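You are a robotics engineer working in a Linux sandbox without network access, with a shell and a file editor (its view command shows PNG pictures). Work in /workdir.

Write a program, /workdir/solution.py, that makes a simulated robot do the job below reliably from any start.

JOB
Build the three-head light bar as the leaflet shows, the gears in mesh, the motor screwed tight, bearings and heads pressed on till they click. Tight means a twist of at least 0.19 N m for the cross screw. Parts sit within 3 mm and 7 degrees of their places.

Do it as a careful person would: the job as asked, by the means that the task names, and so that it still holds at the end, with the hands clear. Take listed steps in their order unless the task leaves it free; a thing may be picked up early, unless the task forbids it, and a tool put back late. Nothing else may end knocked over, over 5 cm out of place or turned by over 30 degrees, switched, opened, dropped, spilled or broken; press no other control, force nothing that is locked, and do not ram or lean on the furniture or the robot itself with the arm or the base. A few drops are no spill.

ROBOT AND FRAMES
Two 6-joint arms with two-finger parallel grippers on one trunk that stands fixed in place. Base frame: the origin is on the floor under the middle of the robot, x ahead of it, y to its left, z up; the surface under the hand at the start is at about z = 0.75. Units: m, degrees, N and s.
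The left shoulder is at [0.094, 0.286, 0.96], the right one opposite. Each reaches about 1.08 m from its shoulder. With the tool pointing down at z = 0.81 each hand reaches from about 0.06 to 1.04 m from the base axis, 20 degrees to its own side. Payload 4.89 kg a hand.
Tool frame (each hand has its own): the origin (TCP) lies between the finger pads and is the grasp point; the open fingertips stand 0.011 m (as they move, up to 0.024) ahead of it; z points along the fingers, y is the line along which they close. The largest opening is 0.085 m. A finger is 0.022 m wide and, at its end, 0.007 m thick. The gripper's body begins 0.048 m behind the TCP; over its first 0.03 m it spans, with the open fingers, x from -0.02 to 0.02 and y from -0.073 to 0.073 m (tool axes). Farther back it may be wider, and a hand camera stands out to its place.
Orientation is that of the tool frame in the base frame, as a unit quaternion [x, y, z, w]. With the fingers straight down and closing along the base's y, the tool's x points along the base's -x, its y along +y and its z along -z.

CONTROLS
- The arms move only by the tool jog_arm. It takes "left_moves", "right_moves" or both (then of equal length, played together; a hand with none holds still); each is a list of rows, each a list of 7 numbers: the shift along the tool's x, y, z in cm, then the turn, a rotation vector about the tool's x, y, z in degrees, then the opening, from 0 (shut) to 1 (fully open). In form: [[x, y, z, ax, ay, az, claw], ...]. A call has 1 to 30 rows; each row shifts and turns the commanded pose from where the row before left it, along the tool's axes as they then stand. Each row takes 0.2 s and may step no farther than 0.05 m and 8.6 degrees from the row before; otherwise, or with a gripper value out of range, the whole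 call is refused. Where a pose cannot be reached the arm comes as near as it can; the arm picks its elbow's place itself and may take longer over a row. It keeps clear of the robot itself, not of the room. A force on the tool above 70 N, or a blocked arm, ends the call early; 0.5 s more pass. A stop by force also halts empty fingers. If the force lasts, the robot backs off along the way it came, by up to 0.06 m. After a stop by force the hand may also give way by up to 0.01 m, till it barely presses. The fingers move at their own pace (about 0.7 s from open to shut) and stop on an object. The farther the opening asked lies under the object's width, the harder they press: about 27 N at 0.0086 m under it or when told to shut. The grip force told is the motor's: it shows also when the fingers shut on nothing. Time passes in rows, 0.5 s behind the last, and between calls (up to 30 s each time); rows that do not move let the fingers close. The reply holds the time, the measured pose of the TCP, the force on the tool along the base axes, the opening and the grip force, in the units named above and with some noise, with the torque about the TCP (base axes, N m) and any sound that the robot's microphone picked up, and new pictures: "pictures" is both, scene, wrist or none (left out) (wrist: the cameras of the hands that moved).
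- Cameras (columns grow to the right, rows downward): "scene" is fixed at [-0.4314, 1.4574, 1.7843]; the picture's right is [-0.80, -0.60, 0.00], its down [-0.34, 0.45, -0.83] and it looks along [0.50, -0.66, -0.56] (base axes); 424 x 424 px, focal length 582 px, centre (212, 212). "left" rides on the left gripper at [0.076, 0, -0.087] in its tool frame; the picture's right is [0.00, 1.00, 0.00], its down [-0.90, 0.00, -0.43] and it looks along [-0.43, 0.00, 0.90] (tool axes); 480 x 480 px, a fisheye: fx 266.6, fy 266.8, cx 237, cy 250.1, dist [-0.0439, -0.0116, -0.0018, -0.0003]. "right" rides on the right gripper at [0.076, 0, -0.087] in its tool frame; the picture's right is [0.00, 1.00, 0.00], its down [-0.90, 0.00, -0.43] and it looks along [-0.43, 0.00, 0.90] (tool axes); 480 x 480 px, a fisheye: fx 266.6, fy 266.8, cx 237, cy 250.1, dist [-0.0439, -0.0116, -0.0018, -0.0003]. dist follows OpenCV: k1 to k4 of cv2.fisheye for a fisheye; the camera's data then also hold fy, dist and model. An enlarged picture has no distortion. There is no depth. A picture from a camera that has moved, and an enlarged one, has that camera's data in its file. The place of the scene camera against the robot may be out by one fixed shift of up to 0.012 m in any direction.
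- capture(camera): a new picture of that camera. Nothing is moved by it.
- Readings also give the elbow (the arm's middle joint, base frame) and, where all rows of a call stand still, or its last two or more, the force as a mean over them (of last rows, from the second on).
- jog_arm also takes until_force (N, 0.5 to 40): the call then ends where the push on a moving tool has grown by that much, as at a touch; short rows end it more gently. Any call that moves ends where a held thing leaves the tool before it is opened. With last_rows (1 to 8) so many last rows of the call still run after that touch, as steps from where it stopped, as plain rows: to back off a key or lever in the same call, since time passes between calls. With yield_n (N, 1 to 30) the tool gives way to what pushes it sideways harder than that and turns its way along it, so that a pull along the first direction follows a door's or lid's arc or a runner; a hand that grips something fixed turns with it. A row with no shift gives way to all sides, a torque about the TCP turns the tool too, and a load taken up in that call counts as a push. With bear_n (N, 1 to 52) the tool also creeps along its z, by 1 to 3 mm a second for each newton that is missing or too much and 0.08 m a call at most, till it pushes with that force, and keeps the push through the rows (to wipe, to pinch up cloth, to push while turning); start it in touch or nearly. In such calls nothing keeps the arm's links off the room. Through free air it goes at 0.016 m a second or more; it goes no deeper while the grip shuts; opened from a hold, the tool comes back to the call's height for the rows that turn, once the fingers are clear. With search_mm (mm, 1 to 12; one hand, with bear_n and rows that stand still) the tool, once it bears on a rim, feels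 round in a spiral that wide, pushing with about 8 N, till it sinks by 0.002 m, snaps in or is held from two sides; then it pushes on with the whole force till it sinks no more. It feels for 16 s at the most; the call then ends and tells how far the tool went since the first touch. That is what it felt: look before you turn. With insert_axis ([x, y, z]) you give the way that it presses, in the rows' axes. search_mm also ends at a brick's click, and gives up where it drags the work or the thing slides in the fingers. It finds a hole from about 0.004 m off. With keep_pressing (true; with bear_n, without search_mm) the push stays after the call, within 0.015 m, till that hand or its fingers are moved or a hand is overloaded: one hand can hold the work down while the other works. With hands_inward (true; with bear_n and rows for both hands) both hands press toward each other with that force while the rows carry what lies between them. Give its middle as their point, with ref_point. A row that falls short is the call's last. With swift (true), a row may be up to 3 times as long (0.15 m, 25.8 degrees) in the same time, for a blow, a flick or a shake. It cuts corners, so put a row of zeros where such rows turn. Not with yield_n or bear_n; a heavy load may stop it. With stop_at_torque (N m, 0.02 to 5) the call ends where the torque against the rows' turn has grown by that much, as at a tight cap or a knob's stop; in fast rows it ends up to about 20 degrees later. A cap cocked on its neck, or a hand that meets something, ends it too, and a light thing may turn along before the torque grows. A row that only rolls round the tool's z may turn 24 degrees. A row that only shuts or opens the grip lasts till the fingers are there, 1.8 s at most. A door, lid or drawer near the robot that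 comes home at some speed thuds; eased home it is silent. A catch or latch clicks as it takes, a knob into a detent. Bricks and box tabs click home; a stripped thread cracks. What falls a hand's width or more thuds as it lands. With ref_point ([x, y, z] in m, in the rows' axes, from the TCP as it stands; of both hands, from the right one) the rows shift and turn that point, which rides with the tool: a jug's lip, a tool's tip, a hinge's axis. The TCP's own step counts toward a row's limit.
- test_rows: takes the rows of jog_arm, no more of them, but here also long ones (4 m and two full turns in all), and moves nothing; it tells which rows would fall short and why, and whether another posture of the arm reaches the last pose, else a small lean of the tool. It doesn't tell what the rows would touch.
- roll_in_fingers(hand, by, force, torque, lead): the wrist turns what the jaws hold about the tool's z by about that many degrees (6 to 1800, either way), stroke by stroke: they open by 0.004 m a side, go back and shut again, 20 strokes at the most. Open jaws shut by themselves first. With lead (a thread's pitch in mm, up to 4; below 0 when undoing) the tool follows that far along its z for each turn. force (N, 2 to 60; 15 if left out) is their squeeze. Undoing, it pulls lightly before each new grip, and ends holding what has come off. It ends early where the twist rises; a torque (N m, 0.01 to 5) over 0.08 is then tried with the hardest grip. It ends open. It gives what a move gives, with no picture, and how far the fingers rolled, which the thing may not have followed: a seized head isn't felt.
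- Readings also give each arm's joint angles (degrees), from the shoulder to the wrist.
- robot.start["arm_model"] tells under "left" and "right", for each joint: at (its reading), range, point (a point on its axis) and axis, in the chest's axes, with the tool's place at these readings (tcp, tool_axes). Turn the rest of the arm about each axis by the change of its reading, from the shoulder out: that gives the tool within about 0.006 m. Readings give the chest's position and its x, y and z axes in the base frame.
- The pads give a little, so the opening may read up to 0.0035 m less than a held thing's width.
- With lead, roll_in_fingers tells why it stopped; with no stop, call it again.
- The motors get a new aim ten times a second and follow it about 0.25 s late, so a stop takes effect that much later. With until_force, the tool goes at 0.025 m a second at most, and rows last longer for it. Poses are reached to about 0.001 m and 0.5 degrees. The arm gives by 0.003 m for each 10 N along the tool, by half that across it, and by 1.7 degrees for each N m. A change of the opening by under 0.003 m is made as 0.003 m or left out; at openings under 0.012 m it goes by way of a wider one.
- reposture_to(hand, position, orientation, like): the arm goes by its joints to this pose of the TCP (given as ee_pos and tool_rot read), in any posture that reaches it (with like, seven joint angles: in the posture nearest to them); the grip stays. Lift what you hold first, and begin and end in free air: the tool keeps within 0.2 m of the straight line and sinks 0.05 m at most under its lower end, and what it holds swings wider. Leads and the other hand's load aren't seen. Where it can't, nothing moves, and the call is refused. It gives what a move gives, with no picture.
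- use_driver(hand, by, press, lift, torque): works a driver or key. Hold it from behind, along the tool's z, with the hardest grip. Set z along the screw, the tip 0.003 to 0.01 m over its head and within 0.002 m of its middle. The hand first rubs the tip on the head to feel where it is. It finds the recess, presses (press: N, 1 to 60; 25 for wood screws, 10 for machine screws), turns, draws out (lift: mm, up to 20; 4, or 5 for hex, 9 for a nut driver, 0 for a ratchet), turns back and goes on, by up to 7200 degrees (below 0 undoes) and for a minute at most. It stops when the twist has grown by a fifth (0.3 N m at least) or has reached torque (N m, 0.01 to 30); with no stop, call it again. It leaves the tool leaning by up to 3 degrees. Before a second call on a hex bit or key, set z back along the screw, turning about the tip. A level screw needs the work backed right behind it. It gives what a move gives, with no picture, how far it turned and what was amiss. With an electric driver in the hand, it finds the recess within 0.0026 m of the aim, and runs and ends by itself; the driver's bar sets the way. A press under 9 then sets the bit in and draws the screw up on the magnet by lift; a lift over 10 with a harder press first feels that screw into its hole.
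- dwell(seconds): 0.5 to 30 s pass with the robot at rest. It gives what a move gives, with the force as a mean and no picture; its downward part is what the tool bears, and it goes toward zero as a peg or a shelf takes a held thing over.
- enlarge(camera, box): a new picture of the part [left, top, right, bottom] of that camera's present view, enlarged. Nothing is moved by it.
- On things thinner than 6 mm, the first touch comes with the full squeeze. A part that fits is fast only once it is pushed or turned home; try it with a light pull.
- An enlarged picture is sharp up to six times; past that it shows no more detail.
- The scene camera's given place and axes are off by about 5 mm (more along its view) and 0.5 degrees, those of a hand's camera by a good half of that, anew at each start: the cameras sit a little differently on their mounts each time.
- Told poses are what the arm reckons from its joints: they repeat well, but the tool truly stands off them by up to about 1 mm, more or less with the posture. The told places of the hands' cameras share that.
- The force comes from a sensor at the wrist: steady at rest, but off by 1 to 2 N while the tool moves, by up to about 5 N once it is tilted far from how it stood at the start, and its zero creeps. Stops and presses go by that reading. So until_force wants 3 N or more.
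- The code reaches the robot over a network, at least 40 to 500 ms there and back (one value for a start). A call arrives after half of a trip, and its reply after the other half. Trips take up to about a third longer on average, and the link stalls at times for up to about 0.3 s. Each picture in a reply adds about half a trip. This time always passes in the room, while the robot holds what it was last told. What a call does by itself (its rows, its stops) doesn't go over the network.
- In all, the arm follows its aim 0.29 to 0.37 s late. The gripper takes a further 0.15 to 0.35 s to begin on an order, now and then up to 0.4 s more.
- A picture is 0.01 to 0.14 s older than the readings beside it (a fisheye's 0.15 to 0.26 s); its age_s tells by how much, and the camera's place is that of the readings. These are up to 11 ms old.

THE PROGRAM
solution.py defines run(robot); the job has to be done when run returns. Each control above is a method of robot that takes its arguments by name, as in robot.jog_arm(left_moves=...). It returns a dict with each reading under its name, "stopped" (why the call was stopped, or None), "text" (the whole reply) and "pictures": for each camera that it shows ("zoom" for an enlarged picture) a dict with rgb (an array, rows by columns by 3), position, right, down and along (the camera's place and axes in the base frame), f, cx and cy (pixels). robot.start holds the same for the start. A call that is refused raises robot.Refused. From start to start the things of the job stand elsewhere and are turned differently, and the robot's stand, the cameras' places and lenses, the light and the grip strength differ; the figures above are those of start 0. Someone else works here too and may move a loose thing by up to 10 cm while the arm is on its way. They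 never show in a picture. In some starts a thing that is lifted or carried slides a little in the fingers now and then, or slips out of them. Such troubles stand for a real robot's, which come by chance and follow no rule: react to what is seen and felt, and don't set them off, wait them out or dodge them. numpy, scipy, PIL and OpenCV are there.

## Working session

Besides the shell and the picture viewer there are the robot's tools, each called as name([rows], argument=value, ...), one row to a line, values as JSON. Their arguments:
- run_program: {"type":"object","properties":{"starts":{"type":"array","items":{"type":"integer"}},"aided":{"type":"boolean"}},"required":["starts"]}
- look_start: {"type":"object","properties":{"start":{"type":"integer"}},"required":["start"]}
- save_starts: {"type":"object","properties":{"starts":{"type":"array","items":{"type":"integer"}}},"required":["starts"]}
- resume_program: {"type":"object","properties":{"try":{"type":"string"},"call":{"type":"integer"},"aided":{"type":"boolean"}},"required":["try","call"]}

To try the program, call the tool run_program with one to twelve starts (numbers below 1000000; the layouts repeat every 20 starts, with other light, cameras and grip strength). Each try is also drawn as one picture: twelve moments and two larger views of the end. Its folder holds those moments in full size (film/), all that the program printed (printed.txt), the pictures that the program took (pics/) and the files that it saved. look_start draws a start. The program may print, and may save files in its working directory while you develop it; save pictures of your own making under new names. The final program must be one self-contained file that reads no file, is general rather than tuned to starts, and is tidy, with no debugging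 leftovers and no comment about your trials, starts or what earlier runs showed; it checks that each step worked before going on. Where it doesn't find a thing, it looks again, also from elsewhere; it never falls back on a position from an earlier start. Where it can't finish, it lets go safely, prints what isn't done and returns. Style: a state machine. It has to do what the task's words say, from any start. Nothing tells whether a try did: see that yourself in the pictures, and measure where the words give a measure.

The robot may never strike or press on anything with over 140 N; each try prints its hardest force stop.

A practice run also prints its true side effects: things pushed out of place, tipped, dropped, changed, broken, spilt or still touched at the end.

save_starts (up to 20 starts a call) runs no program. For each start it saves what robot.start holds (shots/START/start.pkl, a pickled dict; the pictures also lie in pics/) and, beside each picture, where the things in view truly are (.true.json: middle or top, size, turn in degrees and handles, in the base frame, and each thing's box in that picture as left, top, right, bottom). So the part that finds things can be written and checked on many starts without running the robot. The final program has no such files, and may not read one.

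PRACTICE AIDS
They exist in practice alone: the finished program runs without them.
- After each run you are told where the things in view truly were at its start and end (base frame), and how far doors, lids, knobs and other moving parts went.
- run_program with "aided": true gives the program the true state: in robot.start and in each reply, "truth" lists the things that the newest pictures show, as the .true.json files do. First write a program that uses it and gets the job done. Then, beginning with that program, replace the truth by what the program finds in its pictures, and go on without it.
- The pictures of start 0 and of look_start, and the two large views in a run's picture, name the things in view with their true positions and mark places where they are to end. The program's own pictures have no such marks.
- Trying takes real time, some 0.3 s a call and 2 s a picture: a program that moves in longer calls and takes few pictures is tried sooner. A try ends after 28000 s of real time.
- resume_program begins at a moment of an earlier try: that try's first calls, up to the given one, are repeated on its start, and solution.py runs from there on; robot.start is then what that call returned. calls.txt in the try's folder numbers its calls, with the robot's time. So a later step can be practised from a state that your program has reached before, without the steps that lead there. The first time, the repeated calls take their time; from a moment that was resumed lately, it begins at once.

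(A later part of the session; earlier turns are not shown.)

```bash
cd /workdir && wc -l src/* && cat build.sh
```

```text
  159 src/10_geometry.py
  152 src/20_shapes.py
  171 src/30_fit.py
  301 src/40_survey.py
  204 src/50_arm.py
  298 src/60_plan.py
  574 src/70_job.py
 1859 total
#!/bin/bash
# build.sh final | dev ['python lines'] | resume statefile ['python lines']
cd /workdir
cat src/[1-8]*.py > solution.py
[ "$1" = final ] && exit
cat devlog.py >> solution.py
if [ "$1" = resume ]; then python3 - "$2" >> solution.py <<'PY'
import sys,zlib,base64,os
f=sys.argv[1]; _,n,name=os.path.basename(f)[:-4].split('_',2)
print('RESUME=',(int(n),name,base64.b64encode(zlib.compress(open(f,'rb').read(),9)).decode()))
PY
shift; fi
echo "$2" >> solution.py; python3 -m py_compile solution.py; wc -c solution.py
```

```bash
cd /workdir && sed -n 1,520p src/70_job.py
```

```text
# ---------------------------------------------------------------------------------------------
# Close looks
# ---------------------------------------------------------------------------------------------

GOOD_MATCH = 0.45


def spin_range(kind):
    return 4 if kind.period else 0.01


def slide_and_spin(views, kind, frame, ranges):
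    """Finds a thing roughly near a frame; a gear's teeth may stand anyhow."""
    spins = np.linspace(-0.5, 0.5, 8, endpoint=False) * (kind.period if kind.period < 90 else 20) if kind.period else [0]
    return max((slide(views, kind.shape, frame @ pose(yaw=spin), ranges) for spin in spins), key=lambda found: found[0])[1]


def locate(view, kind, frame):
    """Fits a thing that stands or lies at about that frame."""
    if kind is driver and tilt_of(frame) < 35:
        lean = (slide([view], DRIVER, frame, 8 * MM * LEVEL)[1] - frame)[:3, 3] / 0.11
        frame = nudged(frame, np.r_[0, 0, 0, np.cross(UP, lean)], 0.04 * UP)
        return fit_driver(view, frame, (1, 1, 0.5), (2, 2), 0.04 * UP)
    if tilt_of(frame) < 5:
        frame = slide_and_spin([view], kind, frame, 8 * MM * LEVEL)
        return fit_pose([view], kind.shape, frame, (3, 3, 0.3), (0.01, 0.01, spin_range(kind)))
    return fit_pose([view], kind.shape, slide([view], kind.shape, frame, 6 * MM * LEVEL)[1], (2, 2, 0.3), (1, 1, 4))


def right_way_up(view, frame):
    """An end block's frame, turned over if need be: the face that shows two holes is its underside."""
    upper = BLOCK.height if frame[2, 2] > 0 else 0
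    spots = carry(frame, [(x * MM, 0, upper) for x in (-30, 30, -21, 21)])
    light = sample(view.smooth(2.0), view.project(spots)).sum(1)
    if abs(frame[2, 2]) > 0.9 and (light[:2] < 0.75 * light[2:]).all() == (frame[2, 2] > 0):
        return frame @ pose(BLOCK.height * UP, roll=180)
    return frame


def find_fallen(views, kind, suspect):
    """Tries a kind in each of its rests and at every yaw near the suspect."""
    span, fits = 0.5 * suspect.shape.radius + 6 * MM, []
    for pitch, roll in ((0, 0), *kind.rests):
        yaws = range(0, 360, 10) if kind.period == 180 or pitch % 180 or roll else [0]
        frames = [lying(kind.shape, suspect.frame[:3, 3], pose(yaw=yaw, pitch=pitch, roll=roll)) for yaw in yaws]
        guesses = sorted((slide(views, kind.shape, frame, span * LEVEL) for frame in frames), key=lambda guess: -guess[0])
        for _, frame in guesses[:4]:
            frame = max((slide(views, kind.shape, nudged(frame, np.r_[0, 0, 0, 0, 0, turn], kind.shape.middle), 4 * MM * LEVEL)
                         for turn in np.radians([-4, -2, 0, 2, 4])), key=lambda guess: guess[0])[1]
            frame = slide_and_spin(views, kind, frame, 3 * MM * LEVEL) if 0 < kind.period < 90 else frame
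            fits.append(fit_pose(views, kind.shape, frame, (2, 2, 1), (3, 3, 8), reach=3 * MM))
    return best_fit(fits)


def find_near_place(views, kind, site):
    """Fits a part that has come to stand on the chassis at or over its place."""
    frame = slide_and_spin(views, kind, shifted(site, 0.01 * UP), np.diag([9, 9, 13]) * MM)
    return fit_pose(views, kind.shape, frame, (2, 2, 2), (6, 6, spin_range(kind)), reach=4 * MM)


def fit_driver(view, frame, shift_mm, turn_deg, pivot):
    """Fits the driver's handle, whose flats may face any way."""
    return best_fit(fit_pose([view], DRIVER, frame @ pose(yaw=spin), shift_mm, (*turn_deg, 8), reach=6 * MM, pivot=pivot)
                    for spin in (0, -20, 20))


def look_at_load(arm):
    """Measures how the thing sits in the fingers: as it was taken, or slid and swung between them."""
    kind, held = arm.load.kind, arm.held
    view = arm.close_view(carry(arm.frame @ held, kind.shape.corners), 0.012)
    view.frame = inverse(arm.frame) @ view.frame
    up = arm.frame[2, :3]
    slid = slide([view], kind.shape, shifted(held, -3 * MM * up), [12 * MM * up, (0.5 * MM, 0, 0)])[1]
    if kind is driver:
        fit, loose = (fit_driver(view, frame, (1, 0.7, 2), (1, 3), inverse(held)[:3, 3]) for frame in (held, slid))
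    else:
        fit = fit_pose([view], kind.shape, held, (1, 1, 0.3), (0.3, 0.3, spin_range(kind)))
        loose = fit_pose([view], kind.shape, slid, (0.7, 0.7, 2), (1, 2, spin_range(kind)))
    if loose.match > fit.match + 0.12:
        fit = loose
    if fit.match < 0.3:
        raise Trouble(f"the {kind.name} does not sit in the fingers as it should")
    arm.held = fit.frame


def look_at_support(arm, thing, point, margin):
    """Measures anew where the chassis or the stand is, most exactly at a point of it."""
    view = arm.close_view(carry(thing.frame, point), margin)
    if arm.load:
        view = view.without(arm.load.shape.at(arm.frame @ arm.held))
    fit = fit_pose([view], thing.shape, thing.frame, (1.5, 1.5, 0.7), (0.01, 0.01, 0.3), pivot=point)
    if fit.match < 0.65:
        frame = slide([view], thing.shape, thing.frame, 0.012 * LEVEL)[1]
        moved = fit_pose([view], thing.shape, frame, (3, 3, 0.5), (0.01, 0.01, 2), reach=4 * MM, pivot=point)
        fit = moved if moved.match > fit.match + 0.1 else fit
    if fit.match < GOOD_MATCH:
        raise Trouble(f"the {thing.kind.name} is not where it was")
    thing.frame = fit.frame


# ---------------------------------------------------------------------------------------------
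# The job, as a state machine: each method does one state's work and returns the next state
# ---------------------------------------------------------------------------------------------

SETBACKS_PER_STEP = 12


class Job:
    def __init__(self, robot):
        self.robot = robot
        self.arms = [Arm(robot, side) for side in ("left", "right")]
        self.arm = self.arms[0]                     # the one now at work
        self.bench = Bench([View(arm.lens) for arm in self.arms])
        self.steps = leaflet_steps()                # those still to do
        self.views = {}                             # of the last survey, by arm
        self.calibrated = False
        self.grasp = self.find_grasp = None         # the grip in use, and the function that chose it
        self.setbacks = 0                           # in this step
        self.retries = 0                            # with the thing now held
        self.near_place = False                     # whether a part may have been left at this step's place
        self.searched = False                       # for missing parts, since the last survey
        self.turned = 0                             # degrees, at this step's screw
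        self.bit_offset = np.zeros(3)               # from where the driver's tip is seen to where it is felt

    @property
    def step(self):
        return self.steps[0]

    @property
    def handling(self):
        return HANDLING[self.step.kind]

    @property
    def site(self):
        return self.bench.work.frame @ self.step.place

    def arms_near(self, frame):
        return sorted(self.arms, key=lambda arm: arm.range_to(frame))

    def run(self):
        state = State.SURVEY
        while state is not None:
            if self.setbacks > SETBACKS_PER_STEP and state is not State.RECOVER:
                state = State.FINISH
            try:
                state = getattr(self, state.name.lower())()
            except (Trouble, self.robot.Refused) as trouble:
                print(f"{state.name.lower()}: {trouble}")
                self.setbacks += 1
                state = State.RECOVER if self.setbacks < SETBACKS_PER_STEP + 4 else None
        print("Not done: " + ", ".join(step.text for step in self.steps) if self.steps else "The light bar is built.")

    def step_done(self):
        print("done:", self.steps.pop(0).text)
        self.setbacks = self.retries = self.turned = 0
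        self.near_place = self.searched = False
        return State.CHOOSE if self.steps else State.FINISH

    # -- moving about

    def travel(self, goal):
        self.arm.follow(route(self.bench, self.arm, goal), rest=3)

    def use(self, arm):
        """Takes an arm into use; the other is turned away to its own side."""
        for other in self.arms:
            outward = pose(yaw=55 * np.sign(other.base[1]))
            parked = shifted(outward, other.base + carry(outward, (0.4, 0, 0.1)))
            if other is not arm and apart(other.frame, parked) > 0.03:
                self.arm = other
                self.travel(parked)
        self.arm = arm or self.arm

    def let_go(self, rise):
        arm = self.arm
        arm.load = None
        arm.set_opening(self.grasp.width + 0.01)
        arm.follow([arm.aim @ pose(rise * UP)], stride=0.02, rest=3)

    # -- getting to know the bench

    def survey(self):
        """Looks down on the bench from a grid of places, which moves with each setback."""
        bench, shift = self.bench, 0.025 * ((self.setbacks + 1) % 3 - 1)
        middle = (bench.low[1] + bench.high[1]) / 2
        for arm in sorted(self.arms, key=lambda arm: (bool(arm.load), arm is not self.arm)):
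            self.use(arm)
            arm.opening, height = (0, 0.41) if arm.load else (WIDEST, 0.255)
            self.views[arm] = []
            for row, out in enumerate((0.1, 0.3, 0.5)):
                for ahead in (0.06, 0.24, 0.42)[::(-1) ** row]:
                    spot = np.array([bench.low[0] + ahead - abs(shift), middle + out * np.sign(arm.base[1]) + shift])
                    spot = spot - CAMERA_AT[:2] - arm.base[:2]
                    frame = pose((*arm.base[:2] + unit(spot) * np.clip(length(spot), 0.3, 0.83), BENCH_Z + height))
                    if arm.posture(frame):
                        self.travel(frame)
                        self.views[arm].append(arm.wide_view())
        bench.recognise(sum(self.views.values(), []))
        self.searched = False
        return State.CHOOSE if self.calibrated else State.CALIBRATE

    def calibrate(self):
        """Finds how each camera sits on its hand, by looking at the chassis with the hand turned three ways."""
        work = self.bench.work
        nearer, farther = self.arms_near(work.frame)
        for arm in (farther, nearer):
            self.use(arm)
            end = min((work.frame @ pose((x, 0, 0)) for x in (-0.125, 0.125)), key=arm.range_to)
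            views = []
            for spot, turn in ((end, -105), (end, 0), (end, 105), (work.frame, 50)):
                frame = pose((*spot[:2, 3], work.top + 0.06), arm.bearing_to(spot) + turn)
                if arm.clearance(frame, WIDEST, self.bench.obstacles()) > 0.015:
                    self.travel(frame)
                    views.append(arm.close_view(spot[:3, 3] + 0.035 * UP - 0.02 * frame[:3, 0], 0.08))
            cameras = [view.frame for view in views]
            fit = fit_edges(views, work.shape,
                            lambda step: (nudged(work.frame, step[:6]), [camera @ nudged(np.eye(4), step[6:]) for camera in cameras]),
                            np.array([8, 8, 0.4, 0.2, 0.2, 20, 3, 3, 3, 8, 8, 8]) * MM, np.geomspace(9 * MM, 0.4 * MM, 8))
            if len(views) >= 3 and fit.match > 0.55:
                correction = nudged(np.eye(4), fit.step[6:])
                arm.mount_error, work.frame = arm.mount_error @ correction, fit.frame
                for view in self.views[arm]:
                    view.frame = view.frame @ correction
            elif arm is nearer:
                raise Trouble("the chassis does not look as it should")
        self.calibrated = True
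        self.bench.recognise(sum(self.views.values(), []))
        return State.CHOOSE

    def look_round(self, thing, reach=None):
        """Close views of a thing from three sides, with the other known things left out."""
        obstacles, choices = self.bench.obstacles(), []
        for arm, height in itertools.product(self.arms_near(thing.frame), (0.1, 0.14, 0.18, 0.22)):
            spot = pose((*thing.middle[:2], max(BENCH_Z + height, thing.top + 0.06)))
            frames = [spot @ pose(yaw=arm.heading_to(spot) + turn) @ pose((-0.02, 0, 0)) for turn in (-120, 0, 120)]
            choices.append((arm, [frame for frame in frames if arm.clearance(frame, WIDEST, obstacles) > 0.015]))
        arm, frames = max(choices, key=lambda choice: len(choice[1]))
        self.use(arm)
        arm.opening, views = WIDEST, []
        for frame in frames:
            self.travel(frame)
            view = arm.close_view(thing.middle, (reach or thing.shape.reach) + 0.018)
            views.append(view.without([solid for other in self.bench.loose if other.kind is not unknown for solid in other.solids]))
        return views

    def search(self):
        """Looks at the unknown things and then along the chassis' plate, till a missing part is found."""
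        bench, kind = self.bench, self.step.kind
        self.searched = True
        suspects = sorted(bench.all(unknown), key=lambda thing: abs(np.log(thing.shape.reach / kind.shape.reach)))[:4]
        patches = [Thing(unknown, bench.work.frame @ pose((x, 0, PLATE_Z)), Shape([turned((110, 0), (110, 1))]))
                   for x in (-0.11, 0, 0.11)]
        for suspect in suspects + sorted(patches, key=lambda patch: apart(patch.frame, self.site)):
            views = self.look_round(suspect, min(max(suspect.shape.reach, kind.shape.reach), 0.06))
            views = [view.without([solid for solid in bench.work.solids if solid[:, 2].max() > suspect.floor + 5 * MM])
                     for view in views]
            if views and (fit := find_fallen(views, kind, suspect)).match > GOOD_MATCH:
                found = Thing(kind, fit.frame)
                bench.loose = [found] + [thing for thing in bench.loose if thing is not suspect and (
                    thing.kind is not unknown or length(thing.middle - found.middle) > kind.shape.reach)]
                break
        return State.CHOOSE

    def inspect(self):
        """Sees whether a part that was lost at its place is there: built in, or to be taken up again."""
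        kind, proud = self.step.kind, self.handling.proud * MM
        self.near_place = False
        views = self.look_round(Thing(kind, shifted(self.site, 0.01 * UP)))
        if not views or (fit := find_near_place(views, kind, self.site)).match < GOOD_MATCH:
            return State.CHOOSE
        if differ(fit.frame, shifted(self.site, proud * UP), 0) < 2 * MM and not self.handling.press:
            self.bench.build_in(kind, self.step.place)
            return self.step_done()
        self.bench.loose.append(Thing(kind, fit.frame))
        return State.CHOOSE

    # -- taking a thing

    def choose(self):
        """Picks the thing for the next step, a fallen one first, and a grip: one to build with, else one
        to move or right it with."""
        bench, kind = self.bench, self.step.kind
        if self.arm.load:
            return self.step.state if self.grasp.rest is None else State.STOW
        if self.near_place:
            return State.INSPECT
        if bench.missing(kind) > 0 and not self.searched:
            return State.SEARCH
        things = [thing for thing in bench.all(kind) if thing.fallen] or bench.all(kind)
        if not things:
            raise Trouble(f"no {kind.name} is in sight")
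        things.sort(key=lambda thing: apart(thing.frame, self.site))
        for self.find_grasp in (final_grasp, passing_grasp, tipping_grasp, shifting_grasp):
            arms = [arm for arm in self.arms if self.find_grasp is not final_grasp or can_build(bench, arm, self.step)]
            grasps = [grasp for arm in arms for thing in things if (grasp := self.find_grasp(bench, arm, thing))]
            if grasps:
                self.grasp = max(grasps, key=lambda grasp: grasp.merit - 4 * grasp.arm.range_to(
                    self.site if grasp.rest is None else grasp.frame))
                return State.FETCH
        raise Trouble(f"the hands cannot get at the {kind.name}")

    def fetch(self):
        bench, arm, thing = self.bench, self.grasp.arm, self.grasp.thing
        self.use(arm)
        arm.opening = min(self.grasp.width + 0.03, WIDEST)
        self.travel(look_pose(self.grasp.frame, thing))
        if self.setbacks == 0 and bench.strays(arm.wide_view(), thing.frame):
            raise Trouble(f"something has been moved near the {thing.kind.name}")
        view = arm.close_view(carry(thing.frame, thing.shape.corners), 0.014)
        fit = locate(view.without([solid for other in (bench.work, *bench.loose) for solid in other.solids
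                                   if other is not thing and solid[:, 2].max() > thing.top]), thing.kind, thing.frame)
        if fit.match < GOOD_MATCH:
            if self.setbacks == 0:
                raise Trouble(f"the {thing.kind.name} is not where it was")
            self.setbacks += 1
            thing.kind = unknown
            return State.SEARCH
        thing.frame = right_way_up(view, fit.frame) if thing.kind is block else fit.frame
        grasp = self.find_grasp(bench, arm, thing)
        if grasp is None:
            self.setbacks += 1
            return State.CHOOSE
        self.grasp = grasp
        if differ(arm.aim, look_pose(grasp.frame, thing)) > 0.05:
            self.travel(look_pose(grasp.frame, thing))
        arm.opening = grasp.width + 2 * grasp.slack
        nearest = carry(inverse(grasp.frame) @ thing.frame, thing.shape.corners)[:, 2].max()
        arm.settle(grasp.frame @ pose((nearest + finger_reach(arm.opening) + 6 * MM) * UP))
        if arm.feel(grasp.frame, 6):
            raise Trouble(f"the fingers met something beside the {thing.kind.name}")
        arm.set_opening(0)
        if abs(arm.width - grasp.width) > 4 * MM:
            raise Trouble(f"the fingers missed the {thing.kind.name}")
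        bench.loose.remove(thing)
        arm.load, arm.held, self.retries = thing, inverse(arm.frame) @ thing.frame, 0
        arm.held[1, 3] = (inverse(grasp.frame) @ thing.frame)[1, 3]
        in_stand = thing.kind is driver and tilt_of(thing.frame) < 35
        arm.follow([shifted(arm.aim, 0.09 * thing.frame[:3, 2] if in_stand else 0.03 * UP)], stride=0.015)
        if grasp.rest is None:
            return self.step.state
        return State.STOW if thing.kind is driver and tilt_of(grasp.rest) < 35 else State.SET_DOWN

    def set_down(self):
        """Puts the held thing on a free spot of the bench."""
        arm, thing = self.arm, self.arm.load
        rest = np.eye(4) if self.grasp.rest is None else self.grasp.rest
        goal = resting_pose(self.bench, arm, self.arms_near(self.site)[0] if tilt_of(rest) < 35 else arm, rest)
        self.travel(shifted(goal, 0.025 * UP))
        arm.feel(shifted(goal, -4 * MM * UP), 3.5)
        arm.follow([arm.frame])
        spot = np.r_[carry(arm.frame @ arm.held, thing.shape.middle)[:2], BENCH_Z]
        thing.frame = lying(thing.shape, spot, goal @ arm.held)
        self.bench.loose.append(thing)
        self.let_go(0.07)
        self.setbacks += 1
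        return State.SURVEY if self.grasp.rest is None else State.CHOOSE

    # -- building it in

    def hover(self):
        """Holds the thing over its place and measures both."""
        arm = self.arm
        arm.held = arm.held @ inverse(placing_turn(self.bench, arm, self.step))
        self.travel(self.site @ pose(np.multiply(self.handling.hover, MM)) @ inverse(arm.held))
        look_at_load(arm)
        look_at_support(arm, self.bench.work, self.step.place[:3, 3], 0.075)

    def align(self):
        self.hover()
        return State.SEAT

    def seat(self):
        """Lowers the part till it rests, and checks by its height that it went in."""
        arm, handling = self.arm, self.handling

        def too_high(by):
            return (arm.frame @ arm.held)[2, 3] - self.site[2, 3] > (handling.proud + by) * MM

        arm.clicks = 0
        arm.settle(shifted(self.site @ inverse(arm.held), (handling.entry + 4) * MM * UP))
        if not arm.feel(shifted(arm.aim, -(handling.entry + 10) * MM * UP), 5):
            raise Trouble(f"the {self.step.kind.name} met nothing at its place")
        for force in (8, 12):
            if too_high(1.5):
                arm.bear(force)
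        if too_high(2.6):
            look_at_load(arm)
        if too_high(2.6):
            arm.bear(8, search_mm=2.5)
        if too_high(2.6):
            raise Trouble(f"the {self.step.kind.name} does not go in")
        arm.follow([arm.frame])
        if handling.press and not arm.clicks:
            return State.PRESS
        self.let_go(0.06)
        return State.CHECK

    def press(self):
        """Presses on the part's top with the fingertips, ever harder, till it clicks or is home."""
        arm, handling, kind = self.arm, self.handling, self.step.kind
        home = self.site[2, 3] + kind.shape.height

        def tips_over_home():
            return height_of_hand(arm.frame, handling.press * MM) - home

        arm.load = None
        arm.set_opening(handling.width * MM + 8 * MM)
        arm.follow([shifted(arm.aim, ((handling.proud + 6) * MM - tips_over_home()) * UP)], stride=0.02)
        arm.set_opening(handling.press * MM)
        if not arm.feel(shifted(arm.aim, -(handling.proud + 11) * MM * UP), 4) or tips_over_home() < -3 * MM:
            raise Trouble(f"the {kind.name} is not at its place")
        for force in (20, 27, 34, 42):
            if not (arm.clicks or (kind is block and tips_over_home() < 1.2 * MM)):
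                arm.bear(force)
        if not arm.clicks and tips_over_home() > 2 * MM:
            raise Trouble(f"the {kind.name} does not go home")
        arm.follow([shifted(arm.frame, 5 * MM * UP), shifted(arm.frame, 0.045 * UP)], stride=0.02)
        arm.set_opening(handling.width * MM + 0.03)
        return State.CHECK

    def check(self):
        """Sees that the part stands at its place, if need be from other sides."""
        kind, arm = self.step.kind, self.arm
        site = shifted(self.site, (0 if self.handling.press else self.handling.proud) * MM * UP)

        def shown_by(views):
            fit = fit_pose(views, kind.shape, site, (1, 1, 0.5), (0.5, 0.5, spin_range(kind)))
            return fit.match > 0.35 and differ(fit.frame, site, 0) < 3 * MM

        if not (shown_by([arm.close_view(carry(site, kind.shape.corners), 0.014)]) or shown_by(self.look_round(Thing(kind, site)))):
            raise Trouble(f"the {kind.name} is not at its place")
        self.bench.build_in(kind, self.step.place)
        return self.step_done()

    # -- the screws

    @property
    def tip(self):
        """The driver's tip in the hand frame."""
        return carry(self.arm.held, DRIVER_TIP) + self.bit_offset

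    @property
    def screw_top(self):
        """The middle of the screw's top when that is down."""
        return carry(self.site, SCREW.height * UP)

    def drive(self):
        """Runs a screw down stroke by stroke till the twist grows; the last turns are slow. A stroke that
        sinks tells where the tip truly is; after one that does not, the tip is set a little aside."""
        arm = self.arm
        self.hover()
        if tilt_of(arm.held) > 3 or differ(arm.held, inverse(self.handling.grip()), 0) > 0.018:
            return State.STOW
        yaw = arm.heading_to(self.site) + STROKE / 2

        def at_screw(tip, height, turn=0):
            return pose(self.screw_top + height * UP, yaw + turn) @ pose(-tip)

        self.travel(at_screw(self.tip, 0.025))
        height = lowest = 3 * MM
        idle = 0
        while idle < 6:
            tip = self.tip + bool(idle) * MM * pose(yaw=90 + 90 * idle)[:3, 0]
            arm.settle(at_screw(tip, height + 7 * MM))
            arm.feel(at_screw(tip, height - 9 * MM), 4)
            self.turned += STROKE
            for angles in [np.linspace(0, -STROKE, 14)] if self.turned < SCREW_RUN else [np.linspace(0, -STROKE / 4, 28)] * 4:
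                if arm.roll(arm.aim, [0, *angles, angles[-1]], tip, bear_n=8, stop_at_torque=0.1):
                    return State.TIGHTEN
            engaged = arm.frame
            place = carry(engaged, tip) - self.screw_top
            if length(place[:2]) > 4 * MM or place[2] < -9 * MM:
                raise Trouble("the bit has slid off the screw")
            arm.roll(at_screw(tip, place[2] + 7 * MM, -STROKE), [3, 3, *np.linspace(3, STROKE, 14), STROKE, STROKE], tip)
            arm.follow([arm.aim], rest=1)
            look_at_load(arm)
            miss = carry(inverse(engaged), self.screw_top) - self.tip
            height, idle = -miss[2], idle + 1
            if height < lowest - 0.1 * MM:
                self.bit_offset[:2] += 0.6 * miss[:2]
                lowest, idle = height, 0
        raise Trouble("the screw does not sink")

    def tighten(self):
        """Turns on by single degrees till the twist read at rest is enough, eases it off and draws the bit out."""
        arm = self.arm
        tip = self.tip
        tight = any(arm.twist(-1, tip, 10) > TIGHT for _ in range(25))
        any(arm.twist(1.5, tip, 5) < 0.03 for _ in range(6))
        arm.twist(2, tip, 5)
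        seated = arm.frame
        for wiggle in (2, -4, 6, -8, 8, -4):
            if not arm.feel(shifted(arm.frame, 0.02 * UP), 4):
                break
            arm.twist(wiggle, tip, 3)
        look_at_load(arm)
        if not tight:
            raise Trouble("the screw is not tight yet")
        if carry(seated, self.tip)[2] > self.screw_top[2] - 0.6 * MM:
            raise Trouble("the screw binds before it is down")
        return self.step_done()

    def stow(self):
        """Puts the driver into its stand, turned as it was if the hand can."""
        arm, bench = self.arm, self.bench
        if not bench.all(stand):
            raise Trouble("the driver's stand is not in sight")
        holder, obstacles = bench.all(stand)[0], bench.obstacles()

        def over_hole(gap, turn):
            frame = pose(carry(holder.frame, (STAND.height + gap) * UP - DRIVER_TIP), yaw_of(arm.load.frame) + turn)
            return frame @ inverse(arm.held)

        turn = min(range(-180, 180, 15), key=lambda turn: abs(turn) + 1000 * sum(
            not arm.posture(frame, 172) or arm.clearance(frame, arm.width + 0.01, obstacles) < 4 * MM
            for frame in (over_hole(0.03, turn), over_hole(-STAND.height, turn))))
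        self.travel(over_hole(0.025, turn))
        look_at_load(arm)
```

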